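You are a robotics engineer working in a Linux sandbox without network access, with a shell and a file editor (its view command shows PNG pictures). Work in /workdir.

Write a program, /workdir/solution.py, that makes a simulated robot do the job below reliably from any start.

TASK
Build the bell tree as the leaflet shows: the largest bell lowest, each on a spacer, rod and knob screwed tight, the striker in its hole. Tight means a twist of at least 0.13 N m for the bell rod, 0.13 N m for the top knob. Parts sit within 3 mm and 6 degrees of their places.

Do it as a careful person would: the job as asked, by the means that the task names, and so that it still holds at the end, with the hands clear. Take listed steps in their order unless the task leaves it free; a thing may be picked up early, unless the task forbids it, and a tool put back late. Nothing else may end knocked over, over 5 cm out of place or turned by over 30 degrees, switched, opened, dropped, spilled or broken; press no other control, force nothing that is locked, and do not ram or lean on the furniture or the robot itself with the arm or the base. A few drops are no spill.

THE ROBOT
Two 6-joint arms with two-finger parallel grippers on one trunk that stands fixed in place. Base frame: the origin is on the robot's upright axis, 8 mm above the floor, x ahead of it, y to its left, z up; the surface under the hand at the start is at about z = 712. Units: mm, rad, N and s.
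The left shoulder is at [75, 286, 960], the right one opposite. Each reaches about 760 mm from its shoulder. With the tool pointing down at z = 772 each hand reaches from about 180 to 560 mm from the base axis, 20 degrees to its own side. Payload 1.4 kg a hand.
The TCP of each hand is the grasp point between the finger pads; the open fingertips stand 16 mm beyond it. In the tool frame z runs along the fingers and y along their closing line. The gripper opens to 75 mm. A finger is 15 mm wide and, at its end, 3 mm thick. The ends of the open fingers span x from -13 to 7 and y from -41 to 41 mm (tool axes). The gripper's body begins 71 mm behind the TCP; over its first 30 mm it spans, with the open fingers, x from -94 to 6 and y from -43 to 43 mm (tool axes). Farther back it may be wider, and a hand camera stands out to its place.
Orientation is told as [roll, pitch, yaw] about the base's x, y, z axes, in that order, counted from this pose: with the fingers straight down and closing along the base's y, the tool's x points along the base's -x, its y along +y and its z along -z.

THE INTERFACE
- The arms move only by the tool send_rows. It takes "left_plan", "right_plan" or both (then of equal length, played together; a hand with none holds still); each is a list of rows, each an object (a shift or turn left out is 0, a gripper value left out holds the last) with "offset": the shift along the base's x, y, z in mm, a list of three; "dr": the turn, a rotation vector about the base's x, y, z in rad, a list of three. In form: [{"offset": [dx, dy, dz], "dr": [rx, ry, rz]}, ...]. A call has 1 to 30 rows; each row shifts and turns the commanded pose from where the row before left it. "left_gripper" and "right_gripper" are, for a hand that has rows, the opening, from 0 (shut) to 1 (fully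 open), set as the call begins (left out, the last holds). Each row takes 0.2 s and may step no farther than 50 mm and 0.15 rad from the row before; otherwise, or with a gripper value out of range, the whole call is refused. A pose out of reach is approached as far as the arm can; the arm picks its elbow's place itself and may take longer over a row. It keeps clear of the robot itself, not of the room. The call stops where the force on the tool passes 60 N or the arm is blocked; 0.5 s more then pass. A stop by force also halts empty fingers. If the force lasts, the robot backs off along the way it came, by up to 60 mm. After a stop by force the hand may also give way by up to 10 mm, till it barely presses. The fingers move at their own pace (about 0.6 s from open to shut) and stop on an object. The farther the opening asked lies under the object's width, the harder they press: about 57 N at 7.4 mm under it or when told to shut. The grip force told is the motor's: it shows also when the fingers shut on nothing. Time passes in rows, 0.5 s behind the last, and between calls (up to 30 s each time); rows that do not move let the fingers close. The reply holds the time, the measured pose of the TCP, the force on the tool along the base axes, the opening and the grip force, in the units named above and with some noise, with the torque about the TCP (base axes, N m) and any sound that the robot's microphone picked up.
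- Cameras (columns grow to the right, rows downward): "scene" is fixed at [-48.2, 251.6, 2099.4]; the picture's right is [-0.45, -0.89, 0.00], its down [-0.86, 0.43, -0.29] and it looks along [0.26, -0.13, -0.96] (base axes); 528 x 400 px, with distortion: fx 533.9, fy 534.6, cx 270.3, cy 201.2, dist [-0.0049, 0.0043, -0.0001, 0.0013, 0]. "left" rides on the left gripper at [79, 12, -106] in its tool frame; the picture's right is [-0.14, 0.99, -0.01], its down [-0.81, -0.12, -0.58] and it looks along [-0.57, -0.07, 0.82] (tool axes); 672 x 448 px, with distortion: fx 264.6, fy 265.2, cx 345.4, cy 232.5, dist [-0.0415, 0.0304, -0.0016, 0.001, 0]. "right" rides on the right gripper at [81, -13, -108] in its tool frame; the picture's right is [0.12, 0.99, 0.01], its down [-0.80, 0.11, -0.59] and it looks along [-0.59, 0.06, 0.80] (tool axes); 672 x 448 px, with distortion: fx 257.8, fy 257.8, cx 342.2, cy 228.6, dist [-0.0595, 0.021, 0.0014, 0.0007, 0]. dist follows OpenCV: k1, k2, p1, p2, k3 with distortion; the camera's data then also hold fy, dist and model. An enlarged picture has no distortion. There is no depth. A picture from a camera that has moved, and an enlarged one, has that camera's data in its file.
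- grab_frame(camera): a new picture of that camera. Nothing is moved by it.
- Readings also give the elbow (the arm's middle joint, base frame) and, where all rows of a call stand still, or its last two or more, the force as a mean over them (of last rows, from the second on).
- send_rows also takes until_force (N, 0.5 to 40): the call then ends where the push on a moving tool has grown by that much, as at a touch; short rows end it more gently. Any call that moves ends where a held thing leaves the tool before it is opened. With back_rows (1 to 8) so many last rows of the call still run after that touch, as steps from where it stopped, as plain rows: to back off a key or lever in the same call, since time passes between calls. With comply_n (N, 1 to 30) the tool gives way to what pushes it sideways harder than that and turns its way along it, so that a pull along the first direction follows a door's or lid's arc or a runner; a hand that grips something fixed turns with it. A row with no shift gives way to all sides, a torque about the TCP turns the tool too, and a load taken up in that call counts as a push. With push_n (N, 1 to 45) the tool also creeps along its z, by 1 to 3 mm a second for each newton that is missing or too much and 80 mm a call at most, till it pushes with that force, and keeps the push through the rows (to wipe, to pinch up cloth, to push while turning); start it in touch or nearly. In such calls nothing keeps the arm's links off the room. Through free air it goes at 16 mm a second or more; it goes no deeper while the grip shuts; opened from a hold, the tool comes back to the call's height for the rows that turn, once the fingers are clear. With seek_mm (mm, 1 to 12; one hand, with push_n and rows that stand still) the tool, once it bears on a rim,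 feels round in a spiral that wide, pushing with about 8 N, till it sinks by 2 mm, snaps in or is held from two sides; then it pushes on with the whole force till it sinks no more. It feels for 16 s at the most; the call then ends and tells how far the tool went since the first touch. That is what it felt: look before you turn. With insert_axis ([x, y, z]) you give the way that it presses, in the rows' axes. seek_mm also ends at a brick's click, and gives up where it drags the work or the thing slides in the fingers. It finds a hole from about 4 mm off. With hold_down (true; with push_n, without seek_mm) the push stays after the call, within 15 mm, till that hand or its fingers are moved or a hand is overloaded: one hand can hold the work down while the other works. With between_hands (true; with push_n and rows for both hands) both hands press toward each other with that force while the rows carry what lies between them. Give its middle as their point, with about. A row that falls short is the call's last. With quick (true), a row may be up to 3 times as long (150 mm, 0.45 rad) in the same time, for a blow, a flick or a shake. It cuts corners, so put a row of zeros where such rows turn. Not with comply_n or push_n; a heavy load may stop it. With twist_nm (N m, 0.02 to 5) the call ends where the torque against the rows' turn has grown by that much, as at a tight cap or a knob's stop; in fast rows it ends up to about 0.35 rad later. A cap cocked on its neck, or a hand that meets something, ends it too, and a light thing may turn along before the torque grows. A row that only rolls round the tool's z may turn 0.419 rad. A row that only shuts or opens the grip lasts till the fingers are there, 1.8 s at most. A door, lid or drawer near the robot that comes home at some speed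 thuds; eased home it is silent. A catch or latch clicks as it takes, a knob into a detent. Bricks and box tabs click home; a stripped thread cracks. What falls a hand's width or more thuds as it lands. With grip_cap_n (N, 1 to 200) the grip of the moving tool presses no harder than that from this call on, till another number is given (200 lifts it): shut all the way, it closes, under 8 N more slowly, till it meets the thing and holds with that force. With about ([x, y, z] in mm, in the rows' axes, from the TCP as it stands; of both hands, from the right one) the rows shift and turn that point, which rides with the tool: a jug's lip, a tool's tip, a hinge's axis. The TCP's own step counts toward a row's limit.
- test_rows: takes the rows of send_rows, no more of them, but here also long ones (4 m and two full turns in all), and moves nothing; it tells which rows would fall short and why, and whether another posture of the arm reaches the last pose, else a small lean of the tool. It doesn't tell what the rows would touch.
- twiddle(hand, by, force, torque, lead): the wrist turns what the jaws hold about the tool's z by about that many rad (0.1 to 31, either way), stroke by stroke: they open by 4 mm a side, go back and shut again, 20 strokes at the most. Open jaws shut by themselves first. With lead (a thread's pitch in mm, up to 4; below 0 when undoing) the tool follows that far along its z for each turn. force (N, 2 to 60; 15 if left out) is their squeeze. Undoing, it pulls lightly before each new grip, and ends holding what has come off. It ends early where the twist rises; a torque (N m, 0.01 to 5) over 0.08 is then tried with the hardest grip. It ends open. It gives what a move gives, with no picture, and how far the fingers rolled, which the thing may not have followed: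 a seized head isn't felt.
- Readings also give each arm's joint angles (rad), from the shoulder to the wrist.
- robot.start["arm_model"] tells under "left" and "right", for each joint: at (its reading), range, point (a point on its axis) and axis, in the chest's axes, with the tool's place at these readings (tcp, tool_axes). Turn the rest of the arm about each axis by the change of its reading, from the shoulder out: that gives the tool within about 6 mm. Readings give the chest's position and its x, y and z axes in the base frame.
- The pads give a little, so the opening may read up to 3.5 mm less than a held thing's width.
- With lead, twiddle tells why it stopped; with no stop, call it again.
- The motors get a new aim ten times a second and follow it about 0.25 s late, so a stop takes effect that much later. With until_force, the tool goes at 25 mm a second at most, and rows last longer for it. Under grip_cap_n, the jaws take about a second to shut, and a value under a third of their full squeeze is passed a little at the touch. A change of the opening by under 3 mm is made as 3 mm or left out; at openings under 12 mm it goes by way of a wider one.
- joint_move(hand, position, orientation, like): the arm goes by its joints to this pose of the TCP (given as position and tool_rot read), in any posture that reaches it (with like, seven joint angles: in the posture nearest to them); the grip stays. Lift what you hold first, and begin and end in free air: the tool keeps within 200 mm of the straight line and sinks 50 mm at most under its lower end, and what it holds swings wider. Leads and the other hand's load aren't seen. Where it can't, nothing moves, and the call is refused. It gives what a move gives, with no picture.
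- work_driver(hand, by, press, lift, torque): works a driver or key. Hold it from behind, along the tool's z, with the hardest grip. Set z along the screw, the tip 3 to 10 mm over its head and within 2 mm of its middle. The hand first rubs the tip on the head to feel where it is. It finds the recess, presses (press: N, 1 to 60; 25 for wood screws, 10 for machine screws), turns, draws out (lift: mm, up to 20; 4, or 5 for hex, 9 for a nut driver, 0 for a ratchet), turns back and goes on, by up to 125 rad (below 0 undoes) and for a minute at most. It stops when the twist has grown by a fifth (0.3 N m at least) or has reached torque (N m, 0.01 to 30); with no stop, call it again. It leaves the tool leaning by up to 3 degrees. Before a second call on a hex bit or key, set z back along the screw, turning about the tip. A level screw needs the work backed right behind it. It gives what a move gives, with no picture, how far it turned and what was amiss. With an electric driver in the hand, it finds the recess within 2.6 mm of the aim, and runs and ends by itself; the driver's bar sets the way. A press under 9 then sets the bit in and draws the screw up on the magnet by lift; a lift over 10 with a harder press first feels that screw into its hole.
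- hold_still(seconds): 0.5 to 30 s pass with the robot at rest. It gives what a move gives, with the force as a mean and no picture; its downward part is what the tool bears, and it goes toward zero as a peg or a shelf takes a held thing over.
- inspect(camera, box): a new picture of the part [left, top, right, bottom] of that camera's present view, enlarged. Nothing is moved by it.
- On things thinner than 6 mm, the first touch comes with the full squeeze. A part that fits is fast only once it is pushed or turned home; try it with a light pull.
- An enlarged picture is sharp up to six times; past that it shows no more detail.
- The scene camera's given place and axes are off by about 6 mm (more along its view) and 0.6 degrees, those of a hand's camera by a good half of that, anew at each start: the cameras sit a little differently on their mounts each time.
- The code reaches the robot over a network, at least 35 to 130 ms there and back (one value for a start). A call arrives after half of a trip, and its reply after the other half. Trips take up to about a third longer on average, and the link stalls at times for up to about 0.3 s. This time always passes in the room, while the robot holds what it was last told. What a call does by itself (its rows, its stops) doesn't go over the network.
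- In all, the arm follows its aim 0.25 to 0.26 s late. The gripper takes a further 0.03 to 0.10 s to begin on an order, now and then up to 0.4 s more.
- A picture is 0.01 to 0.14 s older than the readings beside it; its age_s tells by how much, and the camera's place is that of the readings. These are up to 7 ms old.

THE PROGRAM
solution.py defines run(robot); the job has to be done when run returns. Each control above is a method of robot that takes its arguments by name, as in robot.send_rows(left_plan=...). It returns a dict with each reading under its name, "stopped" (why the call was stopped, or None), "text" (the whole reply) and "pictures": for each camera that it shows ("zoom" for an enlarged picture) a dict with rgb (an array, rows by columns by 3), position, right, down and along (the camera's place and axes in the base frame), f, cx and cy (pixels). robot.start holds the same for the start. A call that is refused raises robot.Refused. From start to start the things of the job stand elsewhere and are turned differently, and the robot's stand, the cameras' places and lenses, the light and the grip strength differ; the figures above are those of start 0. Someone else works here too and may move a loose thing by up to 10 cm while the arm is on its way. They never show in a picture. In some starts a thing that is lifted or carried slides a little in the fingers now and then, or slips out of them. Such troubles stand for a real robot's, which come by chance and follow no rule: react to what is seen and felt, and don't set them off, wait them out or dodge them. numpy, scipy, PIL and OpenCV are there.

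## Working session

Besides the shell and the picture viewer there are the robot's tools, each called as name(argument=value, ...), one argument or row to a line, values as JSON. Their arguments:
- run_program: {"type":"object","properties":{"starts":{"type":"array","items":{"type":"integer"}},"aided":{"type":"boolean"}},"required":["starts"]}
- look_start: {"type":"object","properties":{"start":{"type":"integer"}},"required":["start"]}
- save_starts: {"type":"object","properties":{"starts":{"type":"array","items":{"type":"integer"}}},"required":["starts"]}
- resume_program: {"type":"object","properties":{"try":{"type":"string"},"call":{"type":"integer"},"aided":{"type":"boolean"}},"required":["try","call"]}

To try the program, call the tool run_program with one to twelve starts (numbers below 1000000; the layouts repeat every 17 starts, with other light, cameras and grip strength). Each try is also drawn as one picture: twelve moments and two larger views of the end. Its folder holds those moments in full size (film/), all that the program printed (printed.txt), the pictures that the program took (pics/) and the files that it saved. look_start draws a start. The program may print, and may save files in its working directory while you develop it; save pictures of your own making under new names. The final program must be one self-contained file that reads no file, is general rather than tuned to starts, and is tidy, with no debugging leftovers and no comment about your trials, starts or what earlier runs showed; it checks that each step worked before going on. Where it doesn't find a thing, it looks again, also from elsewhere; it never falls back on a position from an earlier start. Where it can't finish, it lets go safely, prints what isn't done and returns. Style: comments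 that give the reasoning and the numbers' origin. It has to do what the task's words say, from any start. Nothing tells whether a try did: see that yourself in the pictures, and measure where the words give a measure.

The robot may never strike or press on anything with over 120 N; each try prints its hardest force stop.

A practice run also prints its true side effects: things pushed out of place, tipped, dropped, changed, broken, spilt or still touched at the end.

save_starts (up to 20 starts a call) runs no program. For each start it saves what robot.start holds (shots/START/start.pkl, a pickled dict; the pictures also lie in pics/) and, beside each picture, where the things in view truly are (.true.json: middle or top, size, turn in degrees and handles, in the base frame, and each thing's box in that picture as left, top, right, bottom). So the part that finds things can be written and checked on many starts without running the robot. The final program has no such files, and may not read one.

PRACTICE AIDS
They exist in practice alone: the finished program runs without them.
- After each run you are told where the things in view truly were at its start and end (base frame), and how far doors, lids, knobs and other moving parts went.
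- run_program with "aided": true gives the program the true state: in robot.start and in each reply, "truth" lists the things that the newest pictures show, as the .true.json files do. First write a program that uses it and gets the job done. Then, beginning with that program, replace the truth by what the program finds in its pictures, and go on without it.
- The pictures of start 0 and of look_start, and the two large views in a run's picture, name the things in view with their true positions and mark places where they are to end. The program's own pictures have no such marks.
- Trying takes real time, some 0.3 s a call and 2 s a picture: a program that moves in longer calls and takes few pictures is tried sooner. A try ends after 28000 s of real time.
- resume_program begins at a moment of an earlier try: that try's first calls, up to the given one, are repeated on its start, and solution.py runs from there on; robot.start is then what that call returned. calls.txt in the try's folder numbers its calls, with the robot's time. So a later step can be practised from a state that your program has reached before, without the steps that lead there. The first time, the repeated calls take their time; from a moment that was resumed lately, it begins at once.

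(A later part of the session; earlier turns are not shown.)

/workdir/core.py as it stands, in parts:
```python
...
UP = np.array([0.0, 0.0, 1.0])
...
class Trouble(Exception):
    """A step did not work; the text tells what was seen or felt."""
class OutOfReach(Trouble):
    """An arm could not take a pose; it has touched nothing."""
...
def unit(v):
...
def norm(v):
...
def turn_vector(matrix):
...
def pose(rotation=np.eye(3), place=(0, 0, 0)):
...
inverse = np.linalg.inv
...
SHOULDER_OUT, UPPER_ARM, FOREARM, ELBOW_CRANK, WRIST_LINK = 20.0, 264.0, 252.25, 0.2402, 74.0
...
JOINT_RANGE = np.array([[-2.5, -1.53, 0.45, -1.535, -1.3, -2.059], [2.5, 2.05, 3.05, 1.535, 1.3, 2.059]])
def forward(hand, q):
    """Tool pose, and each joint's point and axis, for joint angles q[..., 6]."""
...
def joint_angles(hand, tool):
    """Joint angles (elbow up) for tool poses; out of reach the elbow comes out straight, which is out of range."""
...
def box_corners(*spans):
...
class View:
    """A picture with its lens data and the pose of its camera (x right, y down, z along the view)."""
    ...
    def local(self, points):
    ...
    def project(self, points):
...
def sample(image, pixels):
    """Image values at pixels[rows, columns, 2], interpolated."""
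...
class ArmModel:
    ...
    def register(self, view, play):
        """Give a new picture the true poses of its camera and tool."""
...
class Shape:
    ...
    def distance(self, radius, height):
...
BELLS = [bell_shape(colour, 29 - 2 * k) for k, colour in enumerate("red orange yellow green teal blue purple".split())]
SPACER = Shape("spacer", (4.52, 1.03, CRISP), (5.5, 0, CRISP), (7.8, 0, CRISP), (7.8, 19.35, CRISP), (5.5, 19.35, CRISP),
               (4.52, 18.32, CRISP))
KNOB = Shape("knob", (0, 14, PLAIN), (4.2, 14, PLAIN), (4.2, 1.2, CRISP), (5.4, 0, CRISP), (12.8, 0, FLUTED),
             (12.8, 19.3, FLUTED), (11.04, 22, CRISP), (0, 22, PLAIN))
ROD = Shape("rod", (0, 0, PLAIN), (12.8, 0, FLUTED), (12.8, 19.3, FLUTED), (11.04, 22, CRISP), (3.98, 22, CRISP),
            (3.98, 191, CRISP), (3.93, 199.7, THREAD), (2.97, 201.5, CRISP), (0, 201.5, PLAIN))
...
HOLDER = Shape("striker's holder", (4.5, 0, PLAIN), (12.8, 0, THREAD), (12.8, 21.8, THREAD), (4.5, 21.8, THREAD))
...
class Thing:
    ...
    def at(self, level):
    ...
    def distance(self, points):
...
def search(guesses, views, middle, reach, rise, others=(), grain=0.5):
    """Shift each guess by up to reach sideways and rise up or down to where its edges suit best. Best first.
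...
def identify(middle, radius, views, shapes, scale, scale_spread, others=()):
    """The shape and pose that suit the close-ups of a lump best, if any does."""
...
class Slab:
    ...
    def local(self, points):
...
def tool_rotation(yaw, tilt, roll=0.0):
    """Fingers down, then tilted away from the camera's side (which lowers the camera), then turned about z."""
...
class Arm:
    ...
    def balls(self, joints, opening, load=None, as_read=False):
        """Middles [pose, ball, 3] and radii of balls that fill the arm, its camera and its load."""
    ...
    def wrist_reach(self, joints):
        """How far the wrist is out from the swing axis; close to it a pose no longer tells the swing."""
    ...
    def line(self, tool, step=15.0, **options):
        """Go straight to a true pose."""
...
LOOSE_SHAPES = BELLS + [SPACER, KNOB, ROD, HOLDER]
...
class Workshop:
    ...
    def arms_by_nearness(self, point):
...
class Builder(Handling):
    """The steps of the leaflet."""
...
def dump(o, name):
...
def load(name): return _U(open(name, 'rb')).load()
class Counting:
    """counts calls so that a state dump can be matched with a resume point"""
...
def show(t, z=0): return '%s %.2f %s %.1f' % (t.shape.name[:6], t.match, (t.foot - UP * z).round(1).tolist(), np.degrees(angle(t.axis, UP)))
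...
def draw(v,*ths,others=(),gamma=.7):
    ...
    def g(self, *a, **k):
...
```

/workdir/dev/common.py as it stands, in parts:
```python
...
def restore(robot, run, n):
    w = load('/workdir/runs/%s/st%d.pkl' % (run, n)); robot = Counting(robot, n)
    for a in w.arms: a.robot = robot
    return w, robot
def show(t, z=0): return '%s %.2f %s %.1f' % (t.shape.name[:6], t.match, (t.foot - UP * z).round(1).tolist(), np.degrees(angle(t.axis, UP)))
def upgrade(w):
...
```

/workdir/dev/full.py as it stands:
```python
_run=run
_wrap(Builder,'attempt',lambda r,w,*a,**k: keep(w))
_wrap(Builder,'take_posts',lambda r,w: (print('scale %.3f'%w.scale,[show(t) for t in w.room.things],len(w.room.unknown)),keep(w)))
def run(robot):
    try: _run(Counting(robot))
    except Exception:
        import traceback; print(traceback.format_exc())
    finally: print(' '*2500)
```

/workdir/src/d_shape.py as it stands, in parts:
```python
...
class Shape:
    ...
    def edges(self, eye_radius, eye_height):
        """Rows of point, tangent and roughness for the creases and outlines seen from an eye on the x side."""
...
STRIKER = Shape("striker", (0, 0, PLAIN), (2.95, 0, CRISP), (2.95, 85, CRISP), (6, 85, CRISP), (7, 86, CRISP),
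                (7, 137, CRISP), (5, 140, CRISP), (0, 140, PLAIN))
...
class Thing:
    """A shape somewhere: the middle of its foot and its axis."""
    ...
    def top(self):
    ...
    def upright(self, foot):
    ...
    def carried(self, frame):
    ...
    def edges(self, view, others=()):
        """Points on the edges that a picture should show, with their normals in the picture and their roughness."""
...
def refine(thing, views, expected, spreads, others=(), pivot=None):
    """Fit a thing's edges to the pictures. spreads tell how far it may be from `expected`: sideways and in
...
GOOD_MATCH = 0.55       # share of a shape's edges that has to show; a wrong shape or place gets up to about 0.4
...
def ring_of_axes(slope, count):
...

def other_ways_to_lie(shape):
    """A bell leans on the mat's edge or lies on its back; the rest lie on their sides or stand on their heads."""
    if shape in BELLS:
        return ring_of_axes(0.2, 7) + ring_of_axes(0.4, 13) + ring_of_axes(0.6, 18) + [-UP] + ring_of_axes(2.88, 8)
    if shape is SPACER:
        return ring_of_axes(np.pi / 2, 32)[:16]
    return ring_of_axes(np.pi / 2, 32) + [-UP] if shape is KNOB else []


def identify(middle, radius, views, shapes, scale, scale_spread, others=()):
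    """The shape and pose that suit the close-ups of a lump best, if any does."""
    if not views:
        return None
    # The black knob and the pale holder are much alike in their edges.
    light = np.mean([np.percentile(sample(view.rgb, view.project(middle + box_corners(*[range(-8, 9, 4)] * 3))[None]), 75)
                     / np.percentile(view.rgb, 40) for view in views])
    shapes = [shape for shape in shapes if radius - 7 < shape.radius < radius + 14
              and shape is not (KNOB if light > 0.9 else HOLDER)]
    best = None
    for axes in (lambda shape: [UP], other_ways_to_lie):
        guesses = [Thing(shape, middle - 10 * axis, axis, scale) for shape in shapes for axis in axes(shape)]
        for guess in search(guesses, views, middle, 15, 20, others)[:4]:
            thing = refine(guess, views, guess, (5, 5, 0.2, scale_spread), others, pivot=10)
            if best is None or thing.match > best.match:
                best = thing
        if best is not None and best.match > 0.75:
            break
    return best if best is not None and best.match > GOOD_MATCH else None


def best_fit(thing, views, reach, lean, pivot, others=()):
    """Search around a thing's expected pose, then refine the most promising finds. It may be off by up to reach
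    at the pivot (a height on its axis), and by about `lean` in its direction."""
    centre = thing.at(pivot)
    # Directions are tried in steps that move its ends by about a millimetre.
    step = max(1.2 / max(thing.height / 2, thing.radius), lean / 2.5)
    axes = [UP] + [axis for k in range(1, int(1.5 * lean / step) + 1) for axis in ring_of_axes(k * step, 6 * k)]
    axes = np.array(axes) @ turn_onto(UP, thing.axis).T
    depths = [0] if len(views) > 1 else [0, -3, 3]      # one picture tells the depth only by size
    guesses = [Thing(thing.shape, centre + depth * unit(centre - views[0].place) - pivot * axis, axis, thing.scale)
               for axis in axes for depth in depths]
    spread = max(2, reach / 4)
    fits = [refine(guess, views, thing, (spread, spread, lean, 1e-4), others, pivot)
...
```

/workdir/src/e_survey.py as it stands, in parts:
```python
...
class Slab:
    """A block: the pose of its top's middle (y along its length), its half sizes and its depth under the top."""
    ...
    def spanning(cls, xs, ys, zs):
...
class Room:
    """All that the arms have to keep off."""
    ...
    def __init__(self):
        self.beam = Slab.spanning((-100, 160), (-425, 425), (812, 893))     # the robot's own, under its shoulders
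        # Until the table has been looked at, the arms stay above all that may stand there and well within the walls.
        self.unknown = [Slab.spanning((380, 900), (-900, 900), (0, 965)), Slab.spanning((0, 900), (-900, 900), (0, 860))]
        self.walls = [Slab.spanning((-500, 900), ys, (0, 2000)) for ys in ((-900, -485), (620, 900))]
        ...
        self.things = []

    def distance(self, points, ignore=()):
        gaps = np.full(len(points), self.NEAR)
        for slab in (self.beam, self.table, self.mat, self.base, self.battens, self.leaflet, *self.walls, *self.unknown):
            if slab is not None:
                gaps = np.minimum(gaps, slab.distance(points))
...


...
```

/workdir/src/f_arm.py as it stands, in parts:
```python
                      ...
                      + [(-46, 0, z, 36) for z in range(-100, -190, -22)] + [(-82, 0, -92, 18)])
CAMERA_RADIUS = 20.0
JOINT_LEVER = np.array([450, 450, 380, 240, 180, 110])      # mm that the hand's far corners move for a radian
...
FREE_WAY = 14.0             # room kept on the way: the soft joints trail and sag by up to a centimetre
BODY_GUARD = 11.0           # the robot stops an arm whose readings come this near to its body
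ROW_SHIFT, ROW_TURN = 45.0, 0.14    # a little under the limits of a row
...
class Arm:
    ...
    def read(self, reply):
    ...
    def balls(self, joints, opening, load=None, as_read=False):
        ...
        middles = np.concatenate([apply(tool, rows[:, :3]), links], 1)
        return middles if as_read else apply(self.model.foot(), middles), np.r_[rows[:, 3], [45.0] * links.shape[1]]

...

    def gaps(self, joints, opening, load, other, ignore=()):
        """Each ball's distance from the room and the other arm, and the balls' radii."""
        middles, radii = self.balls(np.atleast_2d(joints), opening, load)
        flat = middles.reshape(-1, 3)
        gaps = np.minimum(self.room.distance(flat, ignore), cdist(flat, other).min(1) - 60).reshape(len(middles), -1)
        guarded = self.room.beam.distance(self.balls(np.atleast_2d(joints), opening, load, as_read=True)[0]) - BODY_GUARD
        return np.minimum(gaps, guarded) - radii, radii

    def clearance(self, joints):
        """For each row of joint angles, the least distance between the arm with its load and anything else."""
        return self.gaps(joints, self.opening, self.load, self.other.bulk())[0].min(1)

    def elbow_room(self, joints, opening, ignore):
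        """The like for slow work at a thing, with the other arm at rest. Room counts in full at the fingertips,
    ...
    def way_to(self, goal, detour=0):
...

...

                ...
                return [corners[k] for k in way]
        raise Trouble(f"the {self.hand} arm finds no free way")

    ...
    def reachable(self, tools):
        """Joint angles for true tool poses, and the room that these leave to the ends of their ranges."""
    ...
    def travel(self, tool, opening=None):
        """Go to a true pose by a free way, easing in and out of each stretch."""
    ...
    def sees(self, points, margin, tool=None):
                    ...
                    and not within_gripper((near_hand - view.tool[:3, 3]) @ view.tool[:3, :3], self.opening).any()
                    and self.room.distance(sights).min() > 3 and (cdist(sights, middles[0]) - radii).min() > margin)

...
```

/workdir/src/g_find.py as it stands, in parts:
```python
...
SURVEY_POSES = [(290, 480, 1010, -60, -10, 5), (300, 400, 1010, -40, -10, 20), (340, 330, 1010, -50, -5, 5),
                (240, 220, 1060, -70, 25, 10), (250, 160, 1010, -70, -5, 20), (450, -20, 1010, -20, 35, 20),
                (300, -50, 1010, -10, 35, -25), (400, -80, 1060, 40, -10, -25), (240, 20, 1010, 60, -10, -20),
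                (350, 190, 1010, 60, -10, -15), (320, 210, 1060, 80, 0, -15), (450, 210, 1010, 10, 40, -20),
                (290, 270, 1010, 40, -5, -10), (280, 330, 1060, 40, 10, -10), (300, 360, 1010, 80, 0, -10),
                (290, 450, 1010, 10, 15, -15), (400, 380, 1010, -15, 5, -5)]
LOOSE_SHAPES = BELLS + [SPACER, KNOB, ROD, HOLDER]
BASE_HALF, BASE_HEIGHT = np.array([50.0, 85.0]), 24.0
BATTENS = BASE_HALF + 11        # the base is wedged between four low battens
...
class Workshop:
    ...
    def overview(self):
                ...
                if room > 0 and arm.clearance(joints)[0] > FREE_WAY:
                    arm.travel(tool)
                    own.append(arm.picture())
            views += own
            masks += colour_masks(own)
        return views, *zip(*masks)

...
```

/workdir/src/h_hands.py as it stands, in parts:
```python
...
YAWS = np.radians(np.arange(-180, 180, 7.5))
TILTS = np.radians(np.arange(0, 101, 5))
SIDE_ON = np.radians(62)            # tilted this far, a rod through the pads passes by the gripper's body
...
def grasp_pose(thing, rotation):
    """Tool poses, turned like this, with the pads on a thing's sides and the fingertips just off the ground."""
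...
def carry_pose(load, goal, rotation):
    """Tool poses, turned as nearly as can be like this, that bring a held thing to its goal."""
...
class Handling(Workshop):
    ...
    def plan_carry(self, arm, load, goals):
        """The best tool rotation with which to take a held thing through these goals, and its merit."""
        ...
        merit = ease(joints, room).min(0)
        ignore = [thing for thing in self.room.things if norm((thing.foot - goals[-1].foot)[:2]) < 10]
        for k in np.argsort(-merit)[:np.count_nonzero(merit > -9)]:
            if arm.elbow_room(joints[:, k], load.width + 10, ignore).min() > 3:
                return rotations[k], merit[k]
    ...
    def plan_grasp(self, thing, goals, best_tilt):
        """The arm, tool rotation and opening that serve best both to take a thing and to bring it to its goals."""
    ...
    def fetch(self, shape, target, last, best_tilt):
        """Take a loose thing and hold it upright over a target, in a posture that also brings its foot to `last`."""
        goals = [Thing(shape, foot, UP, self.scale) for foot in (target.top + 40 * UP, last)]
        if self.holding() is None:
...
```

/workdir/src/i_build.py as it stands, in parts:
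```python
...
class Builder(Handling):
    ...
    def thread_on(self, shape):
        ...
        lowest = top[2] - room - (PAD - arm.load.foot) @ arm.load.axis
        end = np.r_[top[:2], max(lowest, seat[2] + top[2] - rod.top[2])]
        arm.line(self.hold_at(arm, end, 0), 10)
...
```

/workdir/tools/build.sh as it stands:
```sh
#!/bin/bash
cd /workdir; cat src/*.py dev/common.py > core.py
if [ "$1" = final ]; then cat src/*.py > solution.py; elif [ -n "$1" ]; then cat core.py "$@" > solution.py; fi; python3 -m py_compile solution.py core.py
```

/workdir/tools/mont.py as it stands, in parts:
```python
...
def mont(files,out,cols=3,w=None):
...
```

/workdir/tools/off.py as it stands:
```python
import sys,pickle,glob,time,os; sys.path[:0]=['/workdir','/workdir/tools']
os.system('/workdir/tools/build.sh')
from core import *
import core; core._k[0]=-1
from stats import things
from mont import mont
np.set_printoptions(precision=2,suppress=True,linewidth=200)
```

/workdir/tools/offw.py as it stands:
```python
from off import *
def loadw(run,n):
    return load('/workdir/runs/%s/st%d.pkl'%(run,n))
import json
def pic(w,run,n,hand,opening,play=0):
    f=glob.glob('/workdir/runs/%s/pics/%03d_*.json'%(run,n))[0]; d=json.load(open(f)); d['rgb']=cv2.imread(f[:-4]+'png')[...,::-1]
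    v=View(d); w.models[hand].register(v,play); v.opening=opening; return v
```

```bash
cd /workdir && ls runs/027_start69/film; python3 tools/mont.py my/a.png 2 700 $(ls runs/027_start69/film/* | tail -3 | head -1) $(ls runs/027_start70/film/* | tail -3| head -1)  $(ls runs/027_start71/film/* | tail -3 | head -1) $(ls runs/027_start72/film/* | tail -3| head -1)
```

```text
00_0s.png
01_14s.png
02_30s.png
03_43s.png
04_53s.png
05_72s.png
06_85s.png
07_105s.png
08_126s.png
09_146s.png
10_184s.png
11_200s.png
```

View /workdir/my/a.png

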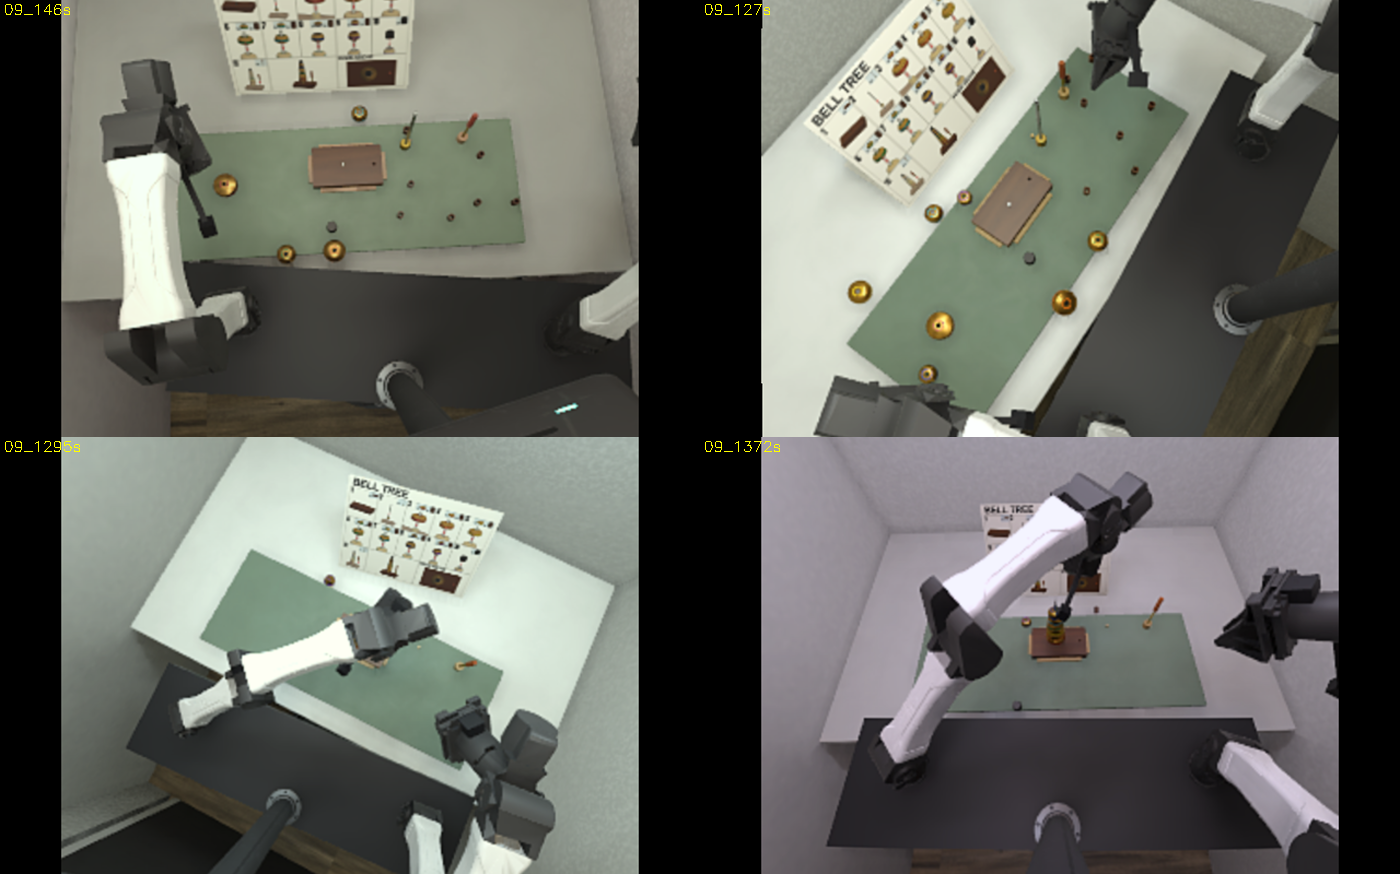

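```bash
cd /workdir && cat > tools/t_j.py <<'E'
from offw import *
import re
for run in ('027_start71','027_start72'):
    n=min(int(f.split('st')[-1][:-4]) for f in glob.glob('/workdir/runs/%s/st*.pkl'%run))
    w=loadw(run,n); print(run,n,[show(t) for t in w.room.things if t.shape in (KNOB,HOLDER) or t.lying],[(s.frame[:3,3],s.half) for s in w.room.unknown], w.room.mat.top, w.room.mat.half)
    fs=[]
    for t in w.room.things:
        if t.shape in (KNOB,HOLDER) or t.lying:
            if t.lying: print(t.axis,t.middle,w.room.mat.local(t.middle), t.axis@w.room.mat.frame[:3,:3])
            for f in sorted(glob.glob('/workdir/runs/%s/pics/*_zoom.json'%run),key=lambda f:int(f.split('/')[-1].split('_')[0]))[8:60]:
                d=json.load(open(f)); d['rgb']=cv2.imread(f[:-4]+'png')[...,::-1]; v=View(d)
                w.models[w.arms_by_nearness(t.middle)[0].hand].register(v,0)
                if norm(v.project(t.middle)-v.size/2)<60: fs.append(f[:-4]+'png')
    print(len(fs)); mont('/workdir/my/%s.png'%run[-2:],6,266,fs) if 0 else os.system('python3 mont.py ../my/%s.png 6 266 %s'%(run[-2:],' '.join(fs)))
E
cd tools; python3 t_j.py; cd ..; python3 tools/mont.py my/b.png 2 800 $(ls runs/027_start69/film/* | tail -1) $(ls runs/027_start70/film/* | tail -1); python3 -c "
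import cv2,numpy as np
ims=[cv2.imread('my/%s.png'%n) for n in ('b','71','72')]
cv2.imwrite('my/a.png',np.vstack([cv2.resize(i,(1600,i.shape[0])) for i in ims]))"
```

```text
027_start71 178 ['knob 0.64 [489.8, -289.3, 746.0] 3.9', 'knob 0.78 [351.8, 132.6, 743.2] 0.1', 'spacer 0.67 [565.5, -159.3, 738.4] 88.7'] [] 743.977225938946 [158.73 428.06]
[1.   0.08 0.02] [ 575.16 -158.56  738.62] [ 190.61 -166.24   -5.36] [0.99 0.12 0.02]
5
027_start72 164 ['strike 0.81 [498.5, -264.9, 722.5] 0.8', 'knob 0.77 [223.7, 113.8, 726.1] 0.4', 'spacer 0.61 [549.4, -115.8, 721.2] 88.8'] [(array([ 243.79, -319.34,  741.66]), array([8., 8.])), (array([ 279.21, -191.34,  742.3 ]), array([8., 8.]))] 726.9269088721602 [152.75 412.3 ]
[ 1.   -0.01  0.02] [ 558.71 -115.91  721.37] [ 178.48 -138.53   -5.55] [ 1.   -0.06  0.02]
5
```

View /workdir/my/a.png

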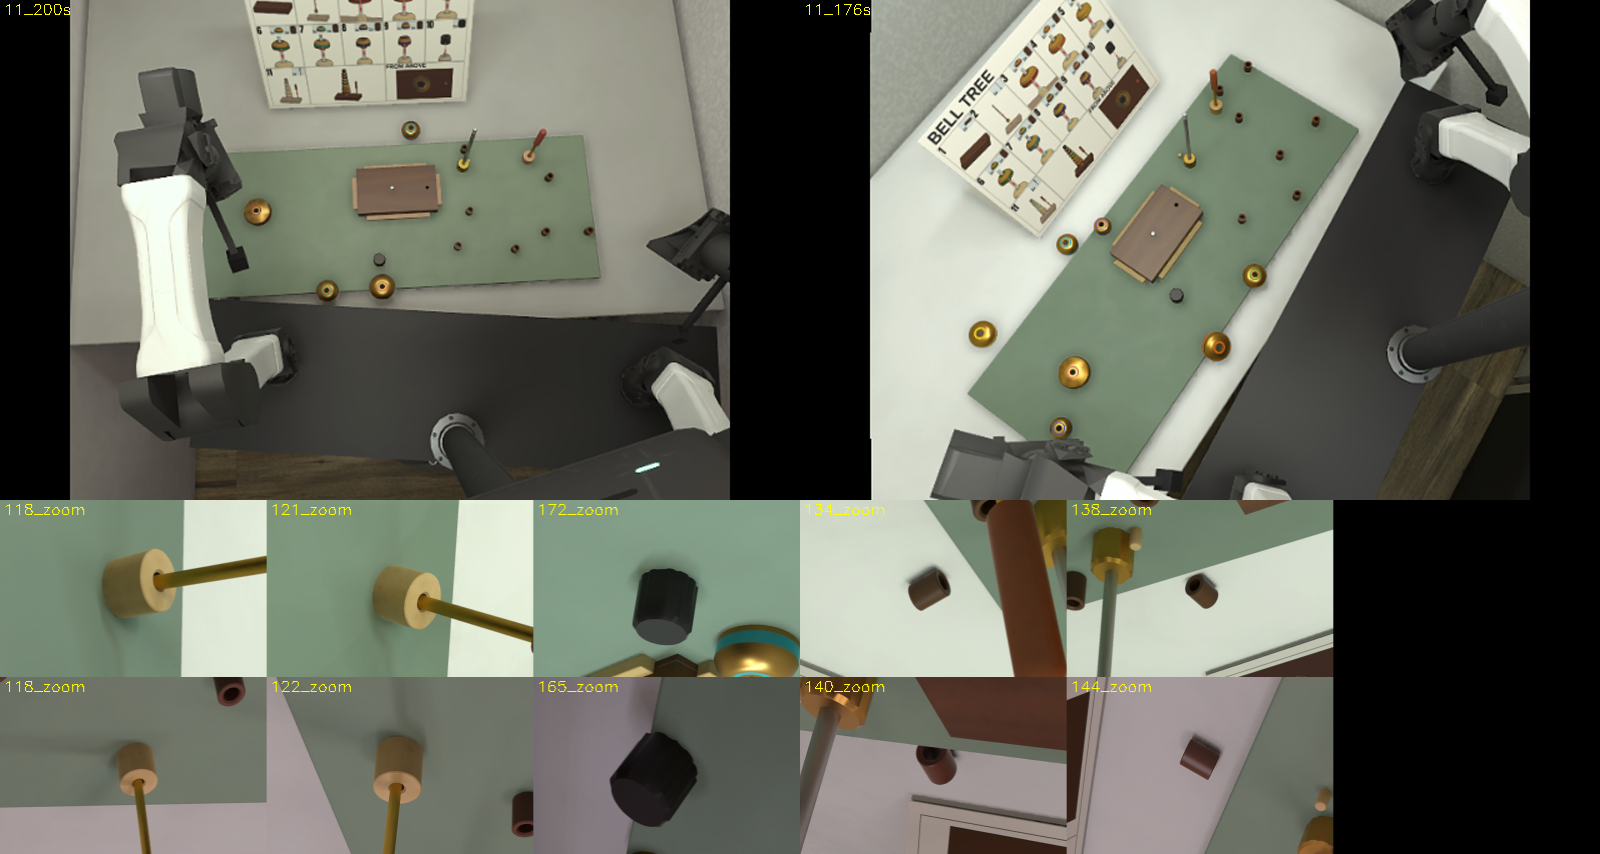

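```bash
cd /workdir && cat > dev/e7.py <<'E'
import re
def run(robot):
    w=Builder(Counting(robot)); a=w.arms[1]; rng=np.random.default_rng(1); out=[]
    w.arms[0].line(w.arms[0].rest,30)
    for start in (pose(tool_rotation(0,.3),(380,-300,1080)), pose(tool_rotation(1.2,.5),(200,20,1100))):
        a.line(start,30); q0=joint_angles('right',a.aim); n=0
        while n<70:
            q=np.clip(q0+rng.normal(size=6)*[.5,.6,.6,.7,.6,.7],JOINT_RANGE[0]+.05,JOINT_RANGE[1]-.05)
            way=np.linspace(q0,q,31)
            if a.wrist_reach(way).min()<60: continue
            m,r=a.balls(q[None],75,as_read=True); _,p,_=forward('right',q)
            d=(cdist(m[0,:-10],np.linspace(p[1],p[2],20)).min(1)-r[:-10]).min(); dm=(norm(m[0,:,:2]-[-40,0])-r).min()
            if (d if start[0,3]>300 else dm)>40 or (w.room.beam.distance(m[0])-r).min()<20: continue
            n+=1; T=forward('right',way)[0]
            rows=[{"offset": (s[:3, 3] - b[:3, 3]).tolist(), "dr": turn_vector(s[:3, :3] @ b[:3, :3].T).tolist()} for b,s in zip(T,T[1:])]
            t=robot.test_rows(right_plan=rows)['text']; g=re.search(r"\(row (\d+): ([^;]*)",t)
            out.append((way,int(g[1]) if g else 0,g[2] if g else t))
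    dump((w,out),'out.pkl')
E
tools/build.sh dev/e7.py
```

```text
(no output)
```

run_program(
  starts=[13],
  aided=true,
)

```text
start 13: the program ran to its end; ended at 21 s after 143 calls; force stops 0; side effects: none; picture: runs/028_start13/film.png
truly, at the start (base frame, mm): red banded bell middle [448.0, 248.0, 747.0], turned -92.0 degrees; wooden spacer middle [266.0, -353.0, 748.0], turned -98.0 degrees; orange banded bell middle [271.0, -32.0, 747.0], turned 124.0 degrees; wooden spacer middle [304.0, -185.0, 748.0], turned -86.0 degrees; yellow banded bell middle [528.0, 398.0, 741.0], turned -16.0 degrees; wooden spacer middle [336.0, -134.0, 748.0], turned 132.0 degrees; green banded bell middle [414.0, 400.0, 742.0], turned -154.0 degrees; wooden spacer middle [301.0, -104.0, 748.0], turned -93.0 degrees; teal banded bell middle [593.0, -56.0, 740.0], turned -161.0 degrees; wooden spacer middle [539.0, -247.0, 748.0], turned -145.0 degrees; blue banded bell middle [386.0, 73.0, 747.0], turned -127.0 degrees; wooden spacer middle [488.0, -257.0, 748.0], turned 67.0 degrees; purple banded bell middle [631.0, 275.0, 734.0], turned -132.0 degrees; bell striker middle [517.0, -329.0, 806.0], turned -92.0 degrees; bell rod middle [496.0, -217.0, 836.0], turned 78.0 degrees; top knob middle [312.0, 64.0, 749.0], turned 105.0 degrees
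truly, at the end (base frame, mm): wooden spacer middle [458.0, -358.0, 748.0], turned -11.0 degrees; red banded bell middle [448.0, 248.0, 747.0], turned -92.0 degrees; orange banded bell middle [271.0, -32.0, 747.0], turned 124.0 degrees; yellow banded bell middle [528.0, 398.0, 741.0], turned -16.0 degrees; green banded bell middle [414.0, 400.0, 742.0], turned -154.0 degrees; teal banded bell middle [593.0, -56.0, 740.0], turned -161.0 degrees; wooden spacer middle [539.0, -247.0, 748.0], turned -145.0 degrees; blue banded bell middle [386.0, 73.0, 747.0], turned -127.0 degrees; wooden spacer middle [488.0, -257.0, 748.0], turned 67.0 degrees; purple banded bell middle [631.0, 275.0, 734.0], turned -132.0 degrees; bell striker middle [517.0, -329.0, 806.0], turned -92.0 degrees; bell rod middle [496.0, -217.0, 836.0], turned 78.0 degrees; top knob middle [312.0, 64.0, 749.0], turned 105.0 degrees; bell tree work board middle [419.0, -33.0, 742.0], turned -92.0 degrees
```

```bash
cd /workdir/tools && cat > t_k.py <<'E'
from offw import *
w,out=load('/workdir/runs/028_start13/out.pkl'); a=w.arms[1]
A=[];B=[];free=[];freem=[]
for i,(way,k,why) in enumerate(out):
    def D(q):
        m,r=a.balls(q[None],75,as_read=True); T,p,ax=forward('right',q)
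        d=(cdist(m[0,:-10],np.linspace(p[1],p[2],40))-r[:-10,None]); j,l=np.unravel_index(d.argmin(),d.shape)
        dm=norm(m[0,:,:2]-[-40,0])-r; jm=dm.argmin()
        return d.min(),r[j],l,dm.min(),m[0,jm],r[jm]
    if k and 'body' in why:
        x=D(way[k]);y=D(way[k-1])
        if i<70: A.append((round(x[0]),round(y[0]),int(x[1]),int(x[2])))
        else: B.append((round(x[3]),round(y[3]),x[4].round().astype(int).tolist(),int(x[5]),round(x[0])))
    elif not k: (free if i<70 else freem).append(round(D(way[-1])[0 if i<70 else 3]))
    else: print(why)
print(sorted(A)); print(sorted(free)); print(sorted(B)[-14:]); print(sorted(freem))
E
python3 t_k.py
```

```text
the arm would meet the other arm
the arm would meet the other arm
the arm would meet the other arm
[(15, 20, 20, 17), (17, 23, 20, 15), (18, 25, 20, 12), (18, 25, 20, 13), (20, 25, 20, 16), (20, 26, 20, 11), (20, 27, 20, 13), (21, 25, 20, 17), (22, 30, 20, 7), (23, 28, 20, 17), (23, 28, 20, 18), (23, 29, 20, 12), (23, 30, 20, 9), (25, 30, 20, 15), (25, 30, 20, 18), (27, 32, 20, 18), (28, 33, 20, 18), (29, 33, 20, 16), (29, 34, 20, 16), (29, 34, 20, 18), (29, 36, 20, 8), (30, 37, 20, 5), (32, 36, 20, 15), (33, 35, 20, 16), (33, 37, 20, 15), (33, 38, 20, 18), (34, 39, 20, 8), (34, 39, 20, 8), (34, 40, 20, 0), (35, 38, 20, 19), (36, 42, 20, 7), (36, 44, 20, 4), (37, 44, 20, 5), (38, 39, 20, 20), (38, 47, 1, 0), (39, 43, 20, 16), (39, 48, 1, 0), (41, 49, 1, 0), (41, 50, 2, 0), (42, 49, 1, 0), (42, 49, 1, 0), (42, 50, 2, 0), (42, 50, 9, 0), (42, 52, 8, 0), (44, 49, 2, 0), (44, 56, 9, 0), (45, 51, 20, 2), (45, 55, 1, 0), (46, 53, 8, 3), (46, 55, 1, 0), (47, 55, 1, 0)]
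[21, 24, 27, 29, 29, 30, 32, 33, 34, 35, 35, 36, 37, 37, 38, 39, 39, 39, 39]
[(25, 33, [-16, 25, 1249], 10, 218), (25, 34, [-15, 24, 1359], 10, 233), (27, 32, [-4, -4, 1361], 10, 194), (27, 34, [-3, 6, 1163], 10, 147), (27, 37, [-4, 1, 1195], 9, 146), (28, 27, [-24, -25, 1261], 1, 125), (28, 30, [-6, -12, 1114], 8, 137), (28, 38, [-7, 19, 1187], 10, 170), (29, 34, [-3, -12, 1304], 10, 166), (29, 38, [-12, 26, 1244], 10, 180), (31, 36, [-28, 39, 1156], 10, 146), (33, 39, [2, -8, 1341], 9, 197), (34, 37, [-47, 44, 1205], 10, 241), (52, 58, [45, 25, 1412], 36, 261)]
[19, 27, 27, 29, 30, 33, 34, 34, 34, 35, 36, 36, 38]
```

```bash
cd /workdir/tools && cat >> offw.py <<'E'
def first(run): return min(int(f.split('st')[-1][:-4]) for f in glob.glob('/workdir/runs/%s/st*.pkl'%run))
def closeups(w,run,p,rng=slice(8,60)):
    vs=[]
    for f in sorted(glob.glob('/workdir/runs/%s/pics/*_zoom.json'%run),key=lambda f:int(f.split('/')[-1].split('_')[0]))[rng]:
        d=json.load(open(f)); d['rgb']=np.zeros((448,672,3),'u1'); v=View(d); v.opening=2
        w.models[w.arms_by_nearness(p)[0].hand].register(v,0)
        if norm(v.project(p)-v.size/2)<90: v.rgb=cv2.imread(f[:-4]+'png')[...,::-1]; vs.append(v)
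    return vs
def grid(ims,cols,wd,out='/workdir/my/a.png'):
    ims=[cv2.resize(i,(wd,wd*2//3),interpolation=cv2.INTER_AREA) for i in ims]; ims+=[0*ims[0]]*(-len(ims)%cols)
    cv2.imwrite(out,np.vstack([np.hstack(ims[k:k+cols]) for k in range(0,len(ims),cols)]))
E
cat > t_l.py <<'E'
from offw import *
ims=[]
for run in ('027_start71','027_start72','016_start13'):
    w=loadw(run,first(run))
    for s in w.room.unknown:
        p=s.frame[:3,3]-10*UP; vs=closeups(w,run,p); core.GOOD_MATCH=0
        t=identify(p,8,vs,LOOSE_SHAPES,w.scale,1e-4); print(len(vs),t and show(t),[v.noise for v in vs]); ims+=[draw(v,t) for v in vs]
    for t in w.room.things:
        if t.shape in (KNOB,HOLDER,ROD,SPACER,BELLS[-1]):
            o=[]
            for v in closeups(w,run,t.at(10)):
                c=np.log(np.median(sample(v.rgb,v.project(t.at(10)+box_corners(*[range(-4,5,2)]*3))[None])[0],0)+4.); g=np.log(np.median(v.rgb.reshape(-1,3),0)+4.)
                o.append('%.2f %.2f'%((c-g)@[1,0,-1],(c-g)[0]))
            print(run[-2:],t.shape.name[:12],'%.2f'%t.match,o)
grid(ims,4,400)
E
python3 t_l.py
```

```text
71 purple bell 0.77 ['0.95 -0.07', '0.99 -0.12']
71 rod 0.82 ['1.29 -0.26', '1.32 -0.35']
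71 knob 0.64 ['0.64 -0.25', '0.55 0.39']
71 knob 0.78 ['0.07 -1.42', '0.08 -1.56']
71 spacer 0.83 ['0.56 -1.00']
71 spacer 0.84 ['0.51 -1.13', '0.56 -1.04']
71 spacer 0.88 ['0.58 -1.06', '0.56 -1.07']
71 spacer 0.72 ['0.70 -0.72', '0.66 -0.88', '0.56 -1.03', '0.46 -1.09']
71 spacer 0.72 ['0.59 -1.10', '0.55 -1.13']
71 spacer 0.67 ['0.57 -1.08', '0.64 -0.87', '1.22 -0.41']
71 spacer 0.86 ['0.60 -1.01']
0 None []
0 None []
72 purple bell 0.80 ['0.42 0.13', '1.11 0.01', '1.17 -0.54', '0.31 -0.11']
72 rod 0.88 ['1.13 -0.27', '0.98 0.10']
72 striker's ho 0.81 ['0.61 -0.19', '0.64 -0.14']
72 knob 0.77 ['0.14 -1.34', '0.13 -1.05']
72 spacer 0.80 ['0.56 -1.04', '0.64 -0.92']
72 spacer 0.78 ['0.56 -1.04', '0.70 -0.80']
72 spacer 0.86 ['0.53 -0.96', '0.49 -1.05', '0.25 -1.05']
72 spacer 0.87 ['0.63 -0.97', '0.62 -1.12']
72 spacer 0.61 ['0.63 -0.52', '0.50 -0.74']
13 purple bell 0.89 ['0.86 -0.38', '1.26 -0.65']
13 rod 0.90 ['1.32 0.39', '1.30 0.38']
13 striker's ho 0.76 ['0.44 0.44']
13 knob 0.81 ['-0.01 -0.43', '0.09 -0.96']
13 spacer 0.85 ['0.64 -0.85', '0.70 -0.91']
13 spacer 0.86 ['0.77 -0.65']
13 spacer 0.81 ['0.73 -0.78', '0.68 -0.56']
13 spacer 0.86 ['0.58 -0.99', '0.64 -0.90']
13 spacer 0.84 ['0.58 -1.03', '0.71 -0.86']
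13 spacer 0.84 ['0.70 -0.80', '0.52 -1.03']
13 spacer 0.88 ['0.59 -0.74', '0.59 -0.94']Traceback (most recent call last):
  File "/workdir/tools/t_l.py", line 15, in <module>
    grid(ims,4,400)
    ~~~~^^^^^^^^^^^
  File "/workdir/tools/offw.py", line 17, in grid
    ims=[cv2.resize(i,(wd,wd*2//3),interpolation=cv2.INTER_AREA) for i in ims]; ims+=[0*ims[0]]*(-len(ims)%cols)
                                                                                        ~~~^^^
IndexError: list index out of range
```

View /workdir/my/a.png

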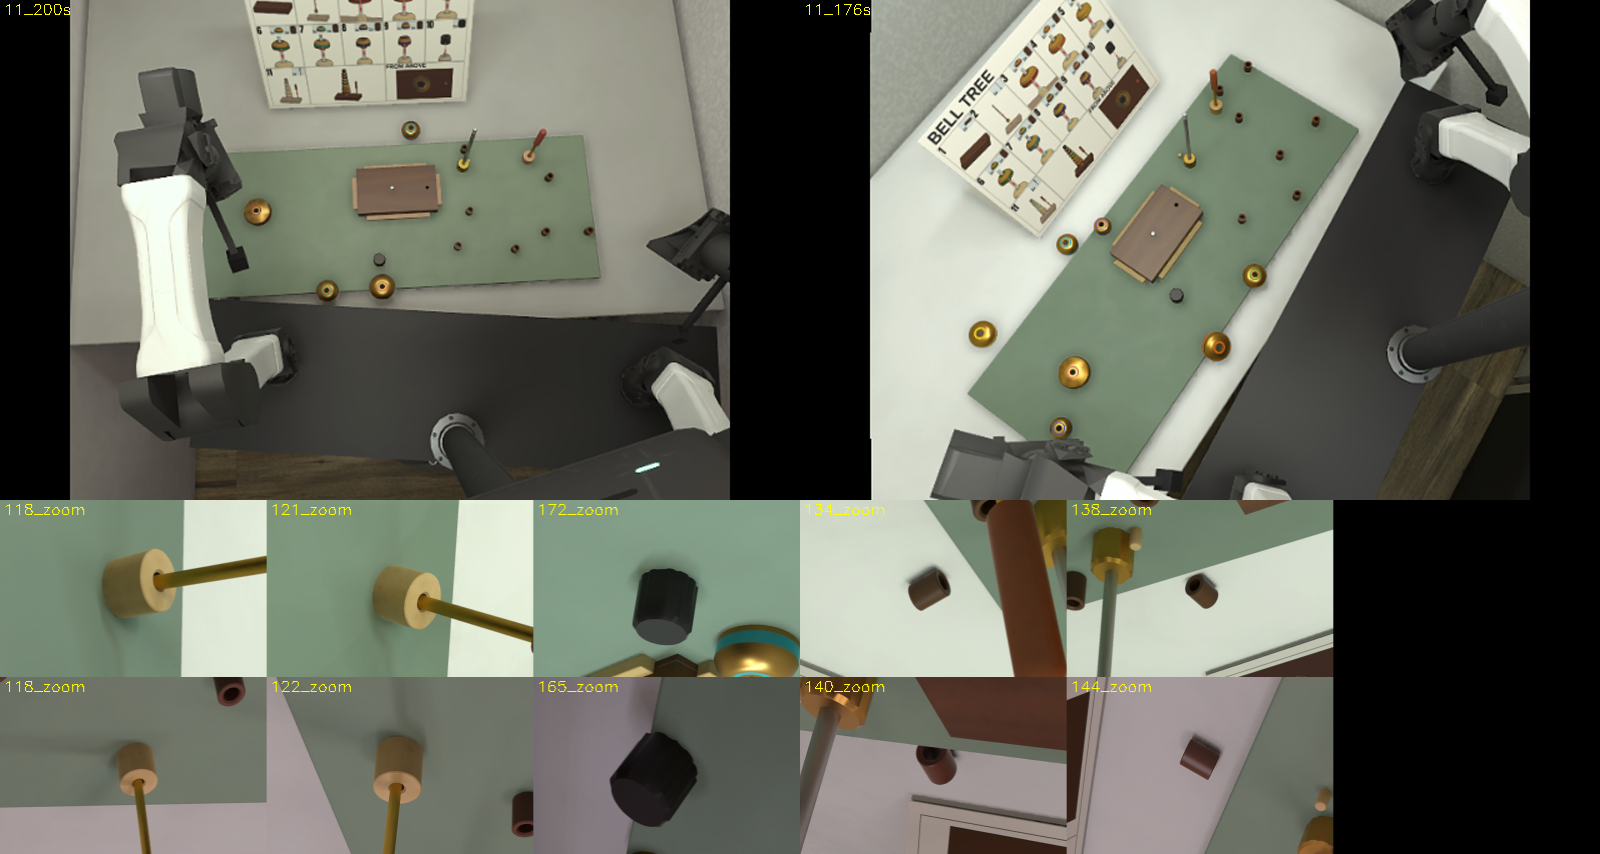

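```bash
cd /workdir && grep -E "Trying|wiggle|#[0-9]+ [a-oq-z]|look F|seated F|/" runs/027_start72/printed.txt | cut -c1-300 | head -20; python3 - <<'E'
p='src/e_survey.py'; s=open(p).read()
s=s.replace('''     # the robot's own, under its shoulders
''','''     # the robot's own, under its shoulders
        self.mast = Slab.spanning((-75, -5), (-35, 35), (893, 2000))        # both as test_rows tells of them
''')
s=s.replace('''        for slab in (self.beam, self.table, self.mat, self.base, self.battens, self.leaflet, *self.walls, *self.unknown):
            if slab is not None:''','''        for slab in (self.beam, self.mast, self.table, self.mat, self.base, self.battens, self.leaflet, *self.walls, *self.unknown):
            if slab is not None and slab not in ignore:''')
open(p,'w').write(s)

p='src/f_arm.py'; s=open(p).read()
s=s.replace("self.room.distance(sights).min() > 3","self.room.distance(sights, self.room.unknown).min() > 3")
old=s[s.index("    def gaps(self, joints"):s.index("    def clearance(self")]
new='''    def gaps(self, joints, opening, load, other, ignore=()):
        """Each ball's distance from the room and the rest of the robot, and the balls' radii."""
        joints = np.atleast_2d(joints)
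        middles, radii = self.balls(joints, opening, load)
        flat = middles.reshape(-1, 3)
        gaps = np.minimum(self.room.distance(flat, ignore), cdist(flat, other).min(1) - 60).reshape(len(middles), -1)
        as_read, points = self.balls(joints, opening, load, as_read=True)[0], forward(self.hand, joints)[1]
        offsets, upper_arm = as_read - points[:, 1, None], unit(points[:, 2] - points[:, 1])[:, None]
        aside = norm(offsets - upper_arm * np.clip(np.sum(offsets * upper_arm, -1, keepdims=True), -10, UPPER_ARM))
        own = np.minimum(self.room.beam.distance(as_read) - BEAM_GUARD, np.where(radii < LINK_RADIUS, aside - ARM_GUARD, np.inf))
        return np.minimum(gaps, own) - radii, radii

'''
s=s.replace(old,new)
s=s.replace("[45.0] * links.shape[1]","[LINK_RADIUS] * links.shape[1]").replace("CAMERA_RADIUS = 20.0","CAMERA_RADIUS, LINK_RADIUS = 20.0, 45.0")
s=s.replace("BODY_GUARD = 11.0           # the robot stops an arm whose readings come this near to its body",
"# The robot stops a hand that, by its readings, comes this near to the beam or to the axis of its own upper arm.\nBEAM_GUARD, ARM_GUARD = 11.0, 40.0")
open(p,'w').write(s)

p='src/d_shape.py'; s=open(p).read()
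old=s[s.index("def other_ways_to_lie"):s.index("def best_fit")]
new='''def other_ways_to_lie(shape):
    """A bell leans on the mat's edge or lies on its back; the rest lie on their sides or stand on their heads."""
    if shape in BELLS:
        return ring_of_axes(0.2, 7) + ring_of_axes(0.4, 13) + ring_of_axes(0.6, 18) + [-UP] + ring_of_axes(2.88, 8)
    level = ring_of_axes(np.pi / 2, 32)
    return {SPACER: level[:16], KNOB: level + [-UP], HOLDER: []}.get(shape, ring_of_axes(np.pi / 2, 64))


def right_colour(thing, views):
    """Knob, holder and the rod's foot are much alike in their edges. Against the mat or the table, the logarithm
    of red over blue is about 0.1 for the black knob, 0.6 for wood and 1.2 for brass."""
    spots = thing.at(10) + box_corners(*[range(-4, 5, 2)] * 3)
    ratios = [(np.median(sample(view.rgb, view.project(spots)[None]), (0, 1)) + 4) / (np.median(view.rgb, (0, 1)) + 4)
              for view in views]
    low, high = {KNOB: (-9, 0.3), HOLDER: (0.25, 0.9), ROD: (0.7, 9)}.get(thing.shape, (-9, 9))
    return low < np.mean(np.log(ratios) @ [1, 0, -1]) < high


def identify(middle, radius, views, scale, scale_spread, others=()):
    """The shape and pose that suit the close-ups of a lump best, if any does."""
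    shapes = [shape for shape in (*BELLS, SPACER, KNOB, ROD, HOLDER, STRIKER) if views and radius - 7 < shape.radius < radius + 14]
    best = None
    # A standing striker is found by its holder, a fallen one by its handle.
    for axes in (lambda shape: [UP] * (shape is not STRIKER), other_ways_to_lie):
        guesses = [Thing(shape, middle - (100 if shape is STRIKER else 10) * axis, axis, scale)
                   for shape in shapes for axis in axes(shape)]
        for guess in search(guesses, views, middle, 15, 20, others)[:4] if guesses else ():
            thing = refine(guess, views, guess, (5, 5, 0.2, scale_spread), others, (middle - guess.foot) @ guess.axis)
            if (best is None or thing.match > best.match) and right_colour(thing, views):
                best = thing
        if best is not None and best.match > 0.75:
            break
    return best if best is not None and best.match > GOOD_MATCH else None


'''
s=s.replace(old,new)
open(p,'w').write(s)

p='src/g_find.py'; s=open(p).read()
s=s.replace("LOOSE_SHAPES = BELLS + [SPACER, KNOB, ROD, HOLDER]\n","").replace(" LOOSE_SHAPES,","")
s=s.replace('''                arm.travel(tool)
                for j, (middle''','''                try:
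                    arm.travel(tool)
                except OutOfReach:
                    continue
                for j, (middle''')
open(p,'w').write(s)
p='src/f_arm.py'; s=open(p).read()
s=s.replace('raise Trouble(f"the {self.hand} arm finds no free way")','raise OutOfReach(f"the {self.hand} arm finds no free way")')
open(p,'w').write(s)

p='src/h_hands.py'; s=open(p).read()
s=s.replace("TILTS = np.radians(np.arange(0, 101, 5))","TILTS = np.radians(np.arange(-40, 126, 5))       # of the fingers against a thing's axis")
s=s.replace('''        ignore = [thing for thing in self.room.things if norm((thing.foot - goals[-1].foot)[:2]) < 10]
''','').replace("load.width + 10, ignore).min() > 3","load.width + 10, self.tree[:1] + [self.stud]).min() > 3")
s=s.replace("(target.top + 40 * UP, last)]","(target.top + 40 * UP, last + 4 * UP)]")
open(p,'w').write(s)
p='src/i_build.py'; s=open(p).read()
s=s.replace("max(lowest, seat[2] + top[2] - rod.top[2])","max(lowest, deepest[2] + top[2] - rod.top[2])")
open(p,'w').write(s)
p='dev/common.py'; s=open(p).read()
s=s.replace("    for a in w.arms:\n        if not hasattr(a, 'trim')","    w.room.mast = Room().mast\n    for a in w.arms:\n        if not hasattr(a, 'trim')")
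open(p,'w').write(s)
E
cd tools; cat > t_m.py <<'E'
from offw import *
for run in ('027_start71','027_start72'):
    n=max(int(f.split('st')[-1][:-4]) for f in glob.glob('/workdir/runs/%s/st*.pkl'%run))
    w=upgrade(loadw(run,n)); rod=w.tree[0]; print(n,len(w.tree))
    t=[t for t in w.room.things if t.lying][0]
    goals=[t.upright(rod.top+40*UP),t.upright(w.tree[-1].top+4*UP)]
    t0=time.time(); r=w.plan_grasp(t,goals,.5); print(time.time()-t0)
    if r:
        arm,way,rot,op=r; tool=grasp_pose(way,rot); print(np.degrees(arm.reachable(tool)[0])); ld=way.carried(inverse(tool)); R,m=w.plan_carry(arm,ld,goals); print(m,ld.axis,np.degrees(arm.reachable(carry_pose(ld,goals[1],R))[0]))
    for a in w.arms:
        print([int(a.clearance(a.reachable(pose(tool_rotation(*np.radians([a.side * yaw, tilt, a.side * roll])), (x, a.side * y, z)))[0])[0]) for x, y, z, yaw, tilt, roll in SURVEY_POSES])
E
python3 t_m.py
```

```text
   #1 head pan, tilt: [-0.009, 1.1]
   #2 head pan, tilt: [-0.009, 1.1]
   #3 head pan, tilt: [-0.009, 1.1]
   #4 head pan, tilt: [-0.009, 1.1]
   #7 head pan, tilt: [-0.009, 1.1]
   #10 head pan, tilt: [-0.009, 1.1]
   #11 head pan, tilt: [-0.009, 1.1]
   #14 head pan, tilt: [-0.009, 1.1]
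   #17 head pan, tilt: [-0.009, 1.1]
   #18 head pan, tilt: [-0.009, 1.1]
   #19 head pan, tilt: [-0.009, 1.1]
   #21 head pan, tilt: [-0.009, 1.1]
   #23 head pan, tilt: [-0.009, 1.1]
   #25 head pan, tilt: [-0.009, 1.1]
   #27 head pan, tilt: [-0.009, 1.1]
   #29 head pan, tilt: [-0.009, 1.1]
   #31 head pan, tilt: [-0.009, 1.1]
   #33 head pan, tilt: [-0.009, 1.1]
   #35 head pan, tilt: [-0.009, 1.1]
   #37 head pan, tilt: [-0.009, 1.1]
588 13
 plan spacer 0.67 [565.5, -159.3, 738.4] 88.7 None
0.17342376708984375
[25, 25, 25, 25, 25, 25, 25, 25, 25, 25, 25, 25, 25, 25, 25, 25, 25]
[25, 25, 25, 25, 25, -71, -30, -79, 25, 25, 25, 25, 25, 25, 25, 23, 25]
635 13
 plan spacer 0.61 [549.4, -115.8, 721.2] 88.8 None
0.23991870880126953
[25, 25, 25, 25, 25, 25, 25, 25, 25, 25, 25, 25, 25, 25, 25, 25, 25]
[25, 25, 25, 25, 25, -75, -38, -74, 25, 25, 25, 25, 25, 25, 25, 14, 25]
```

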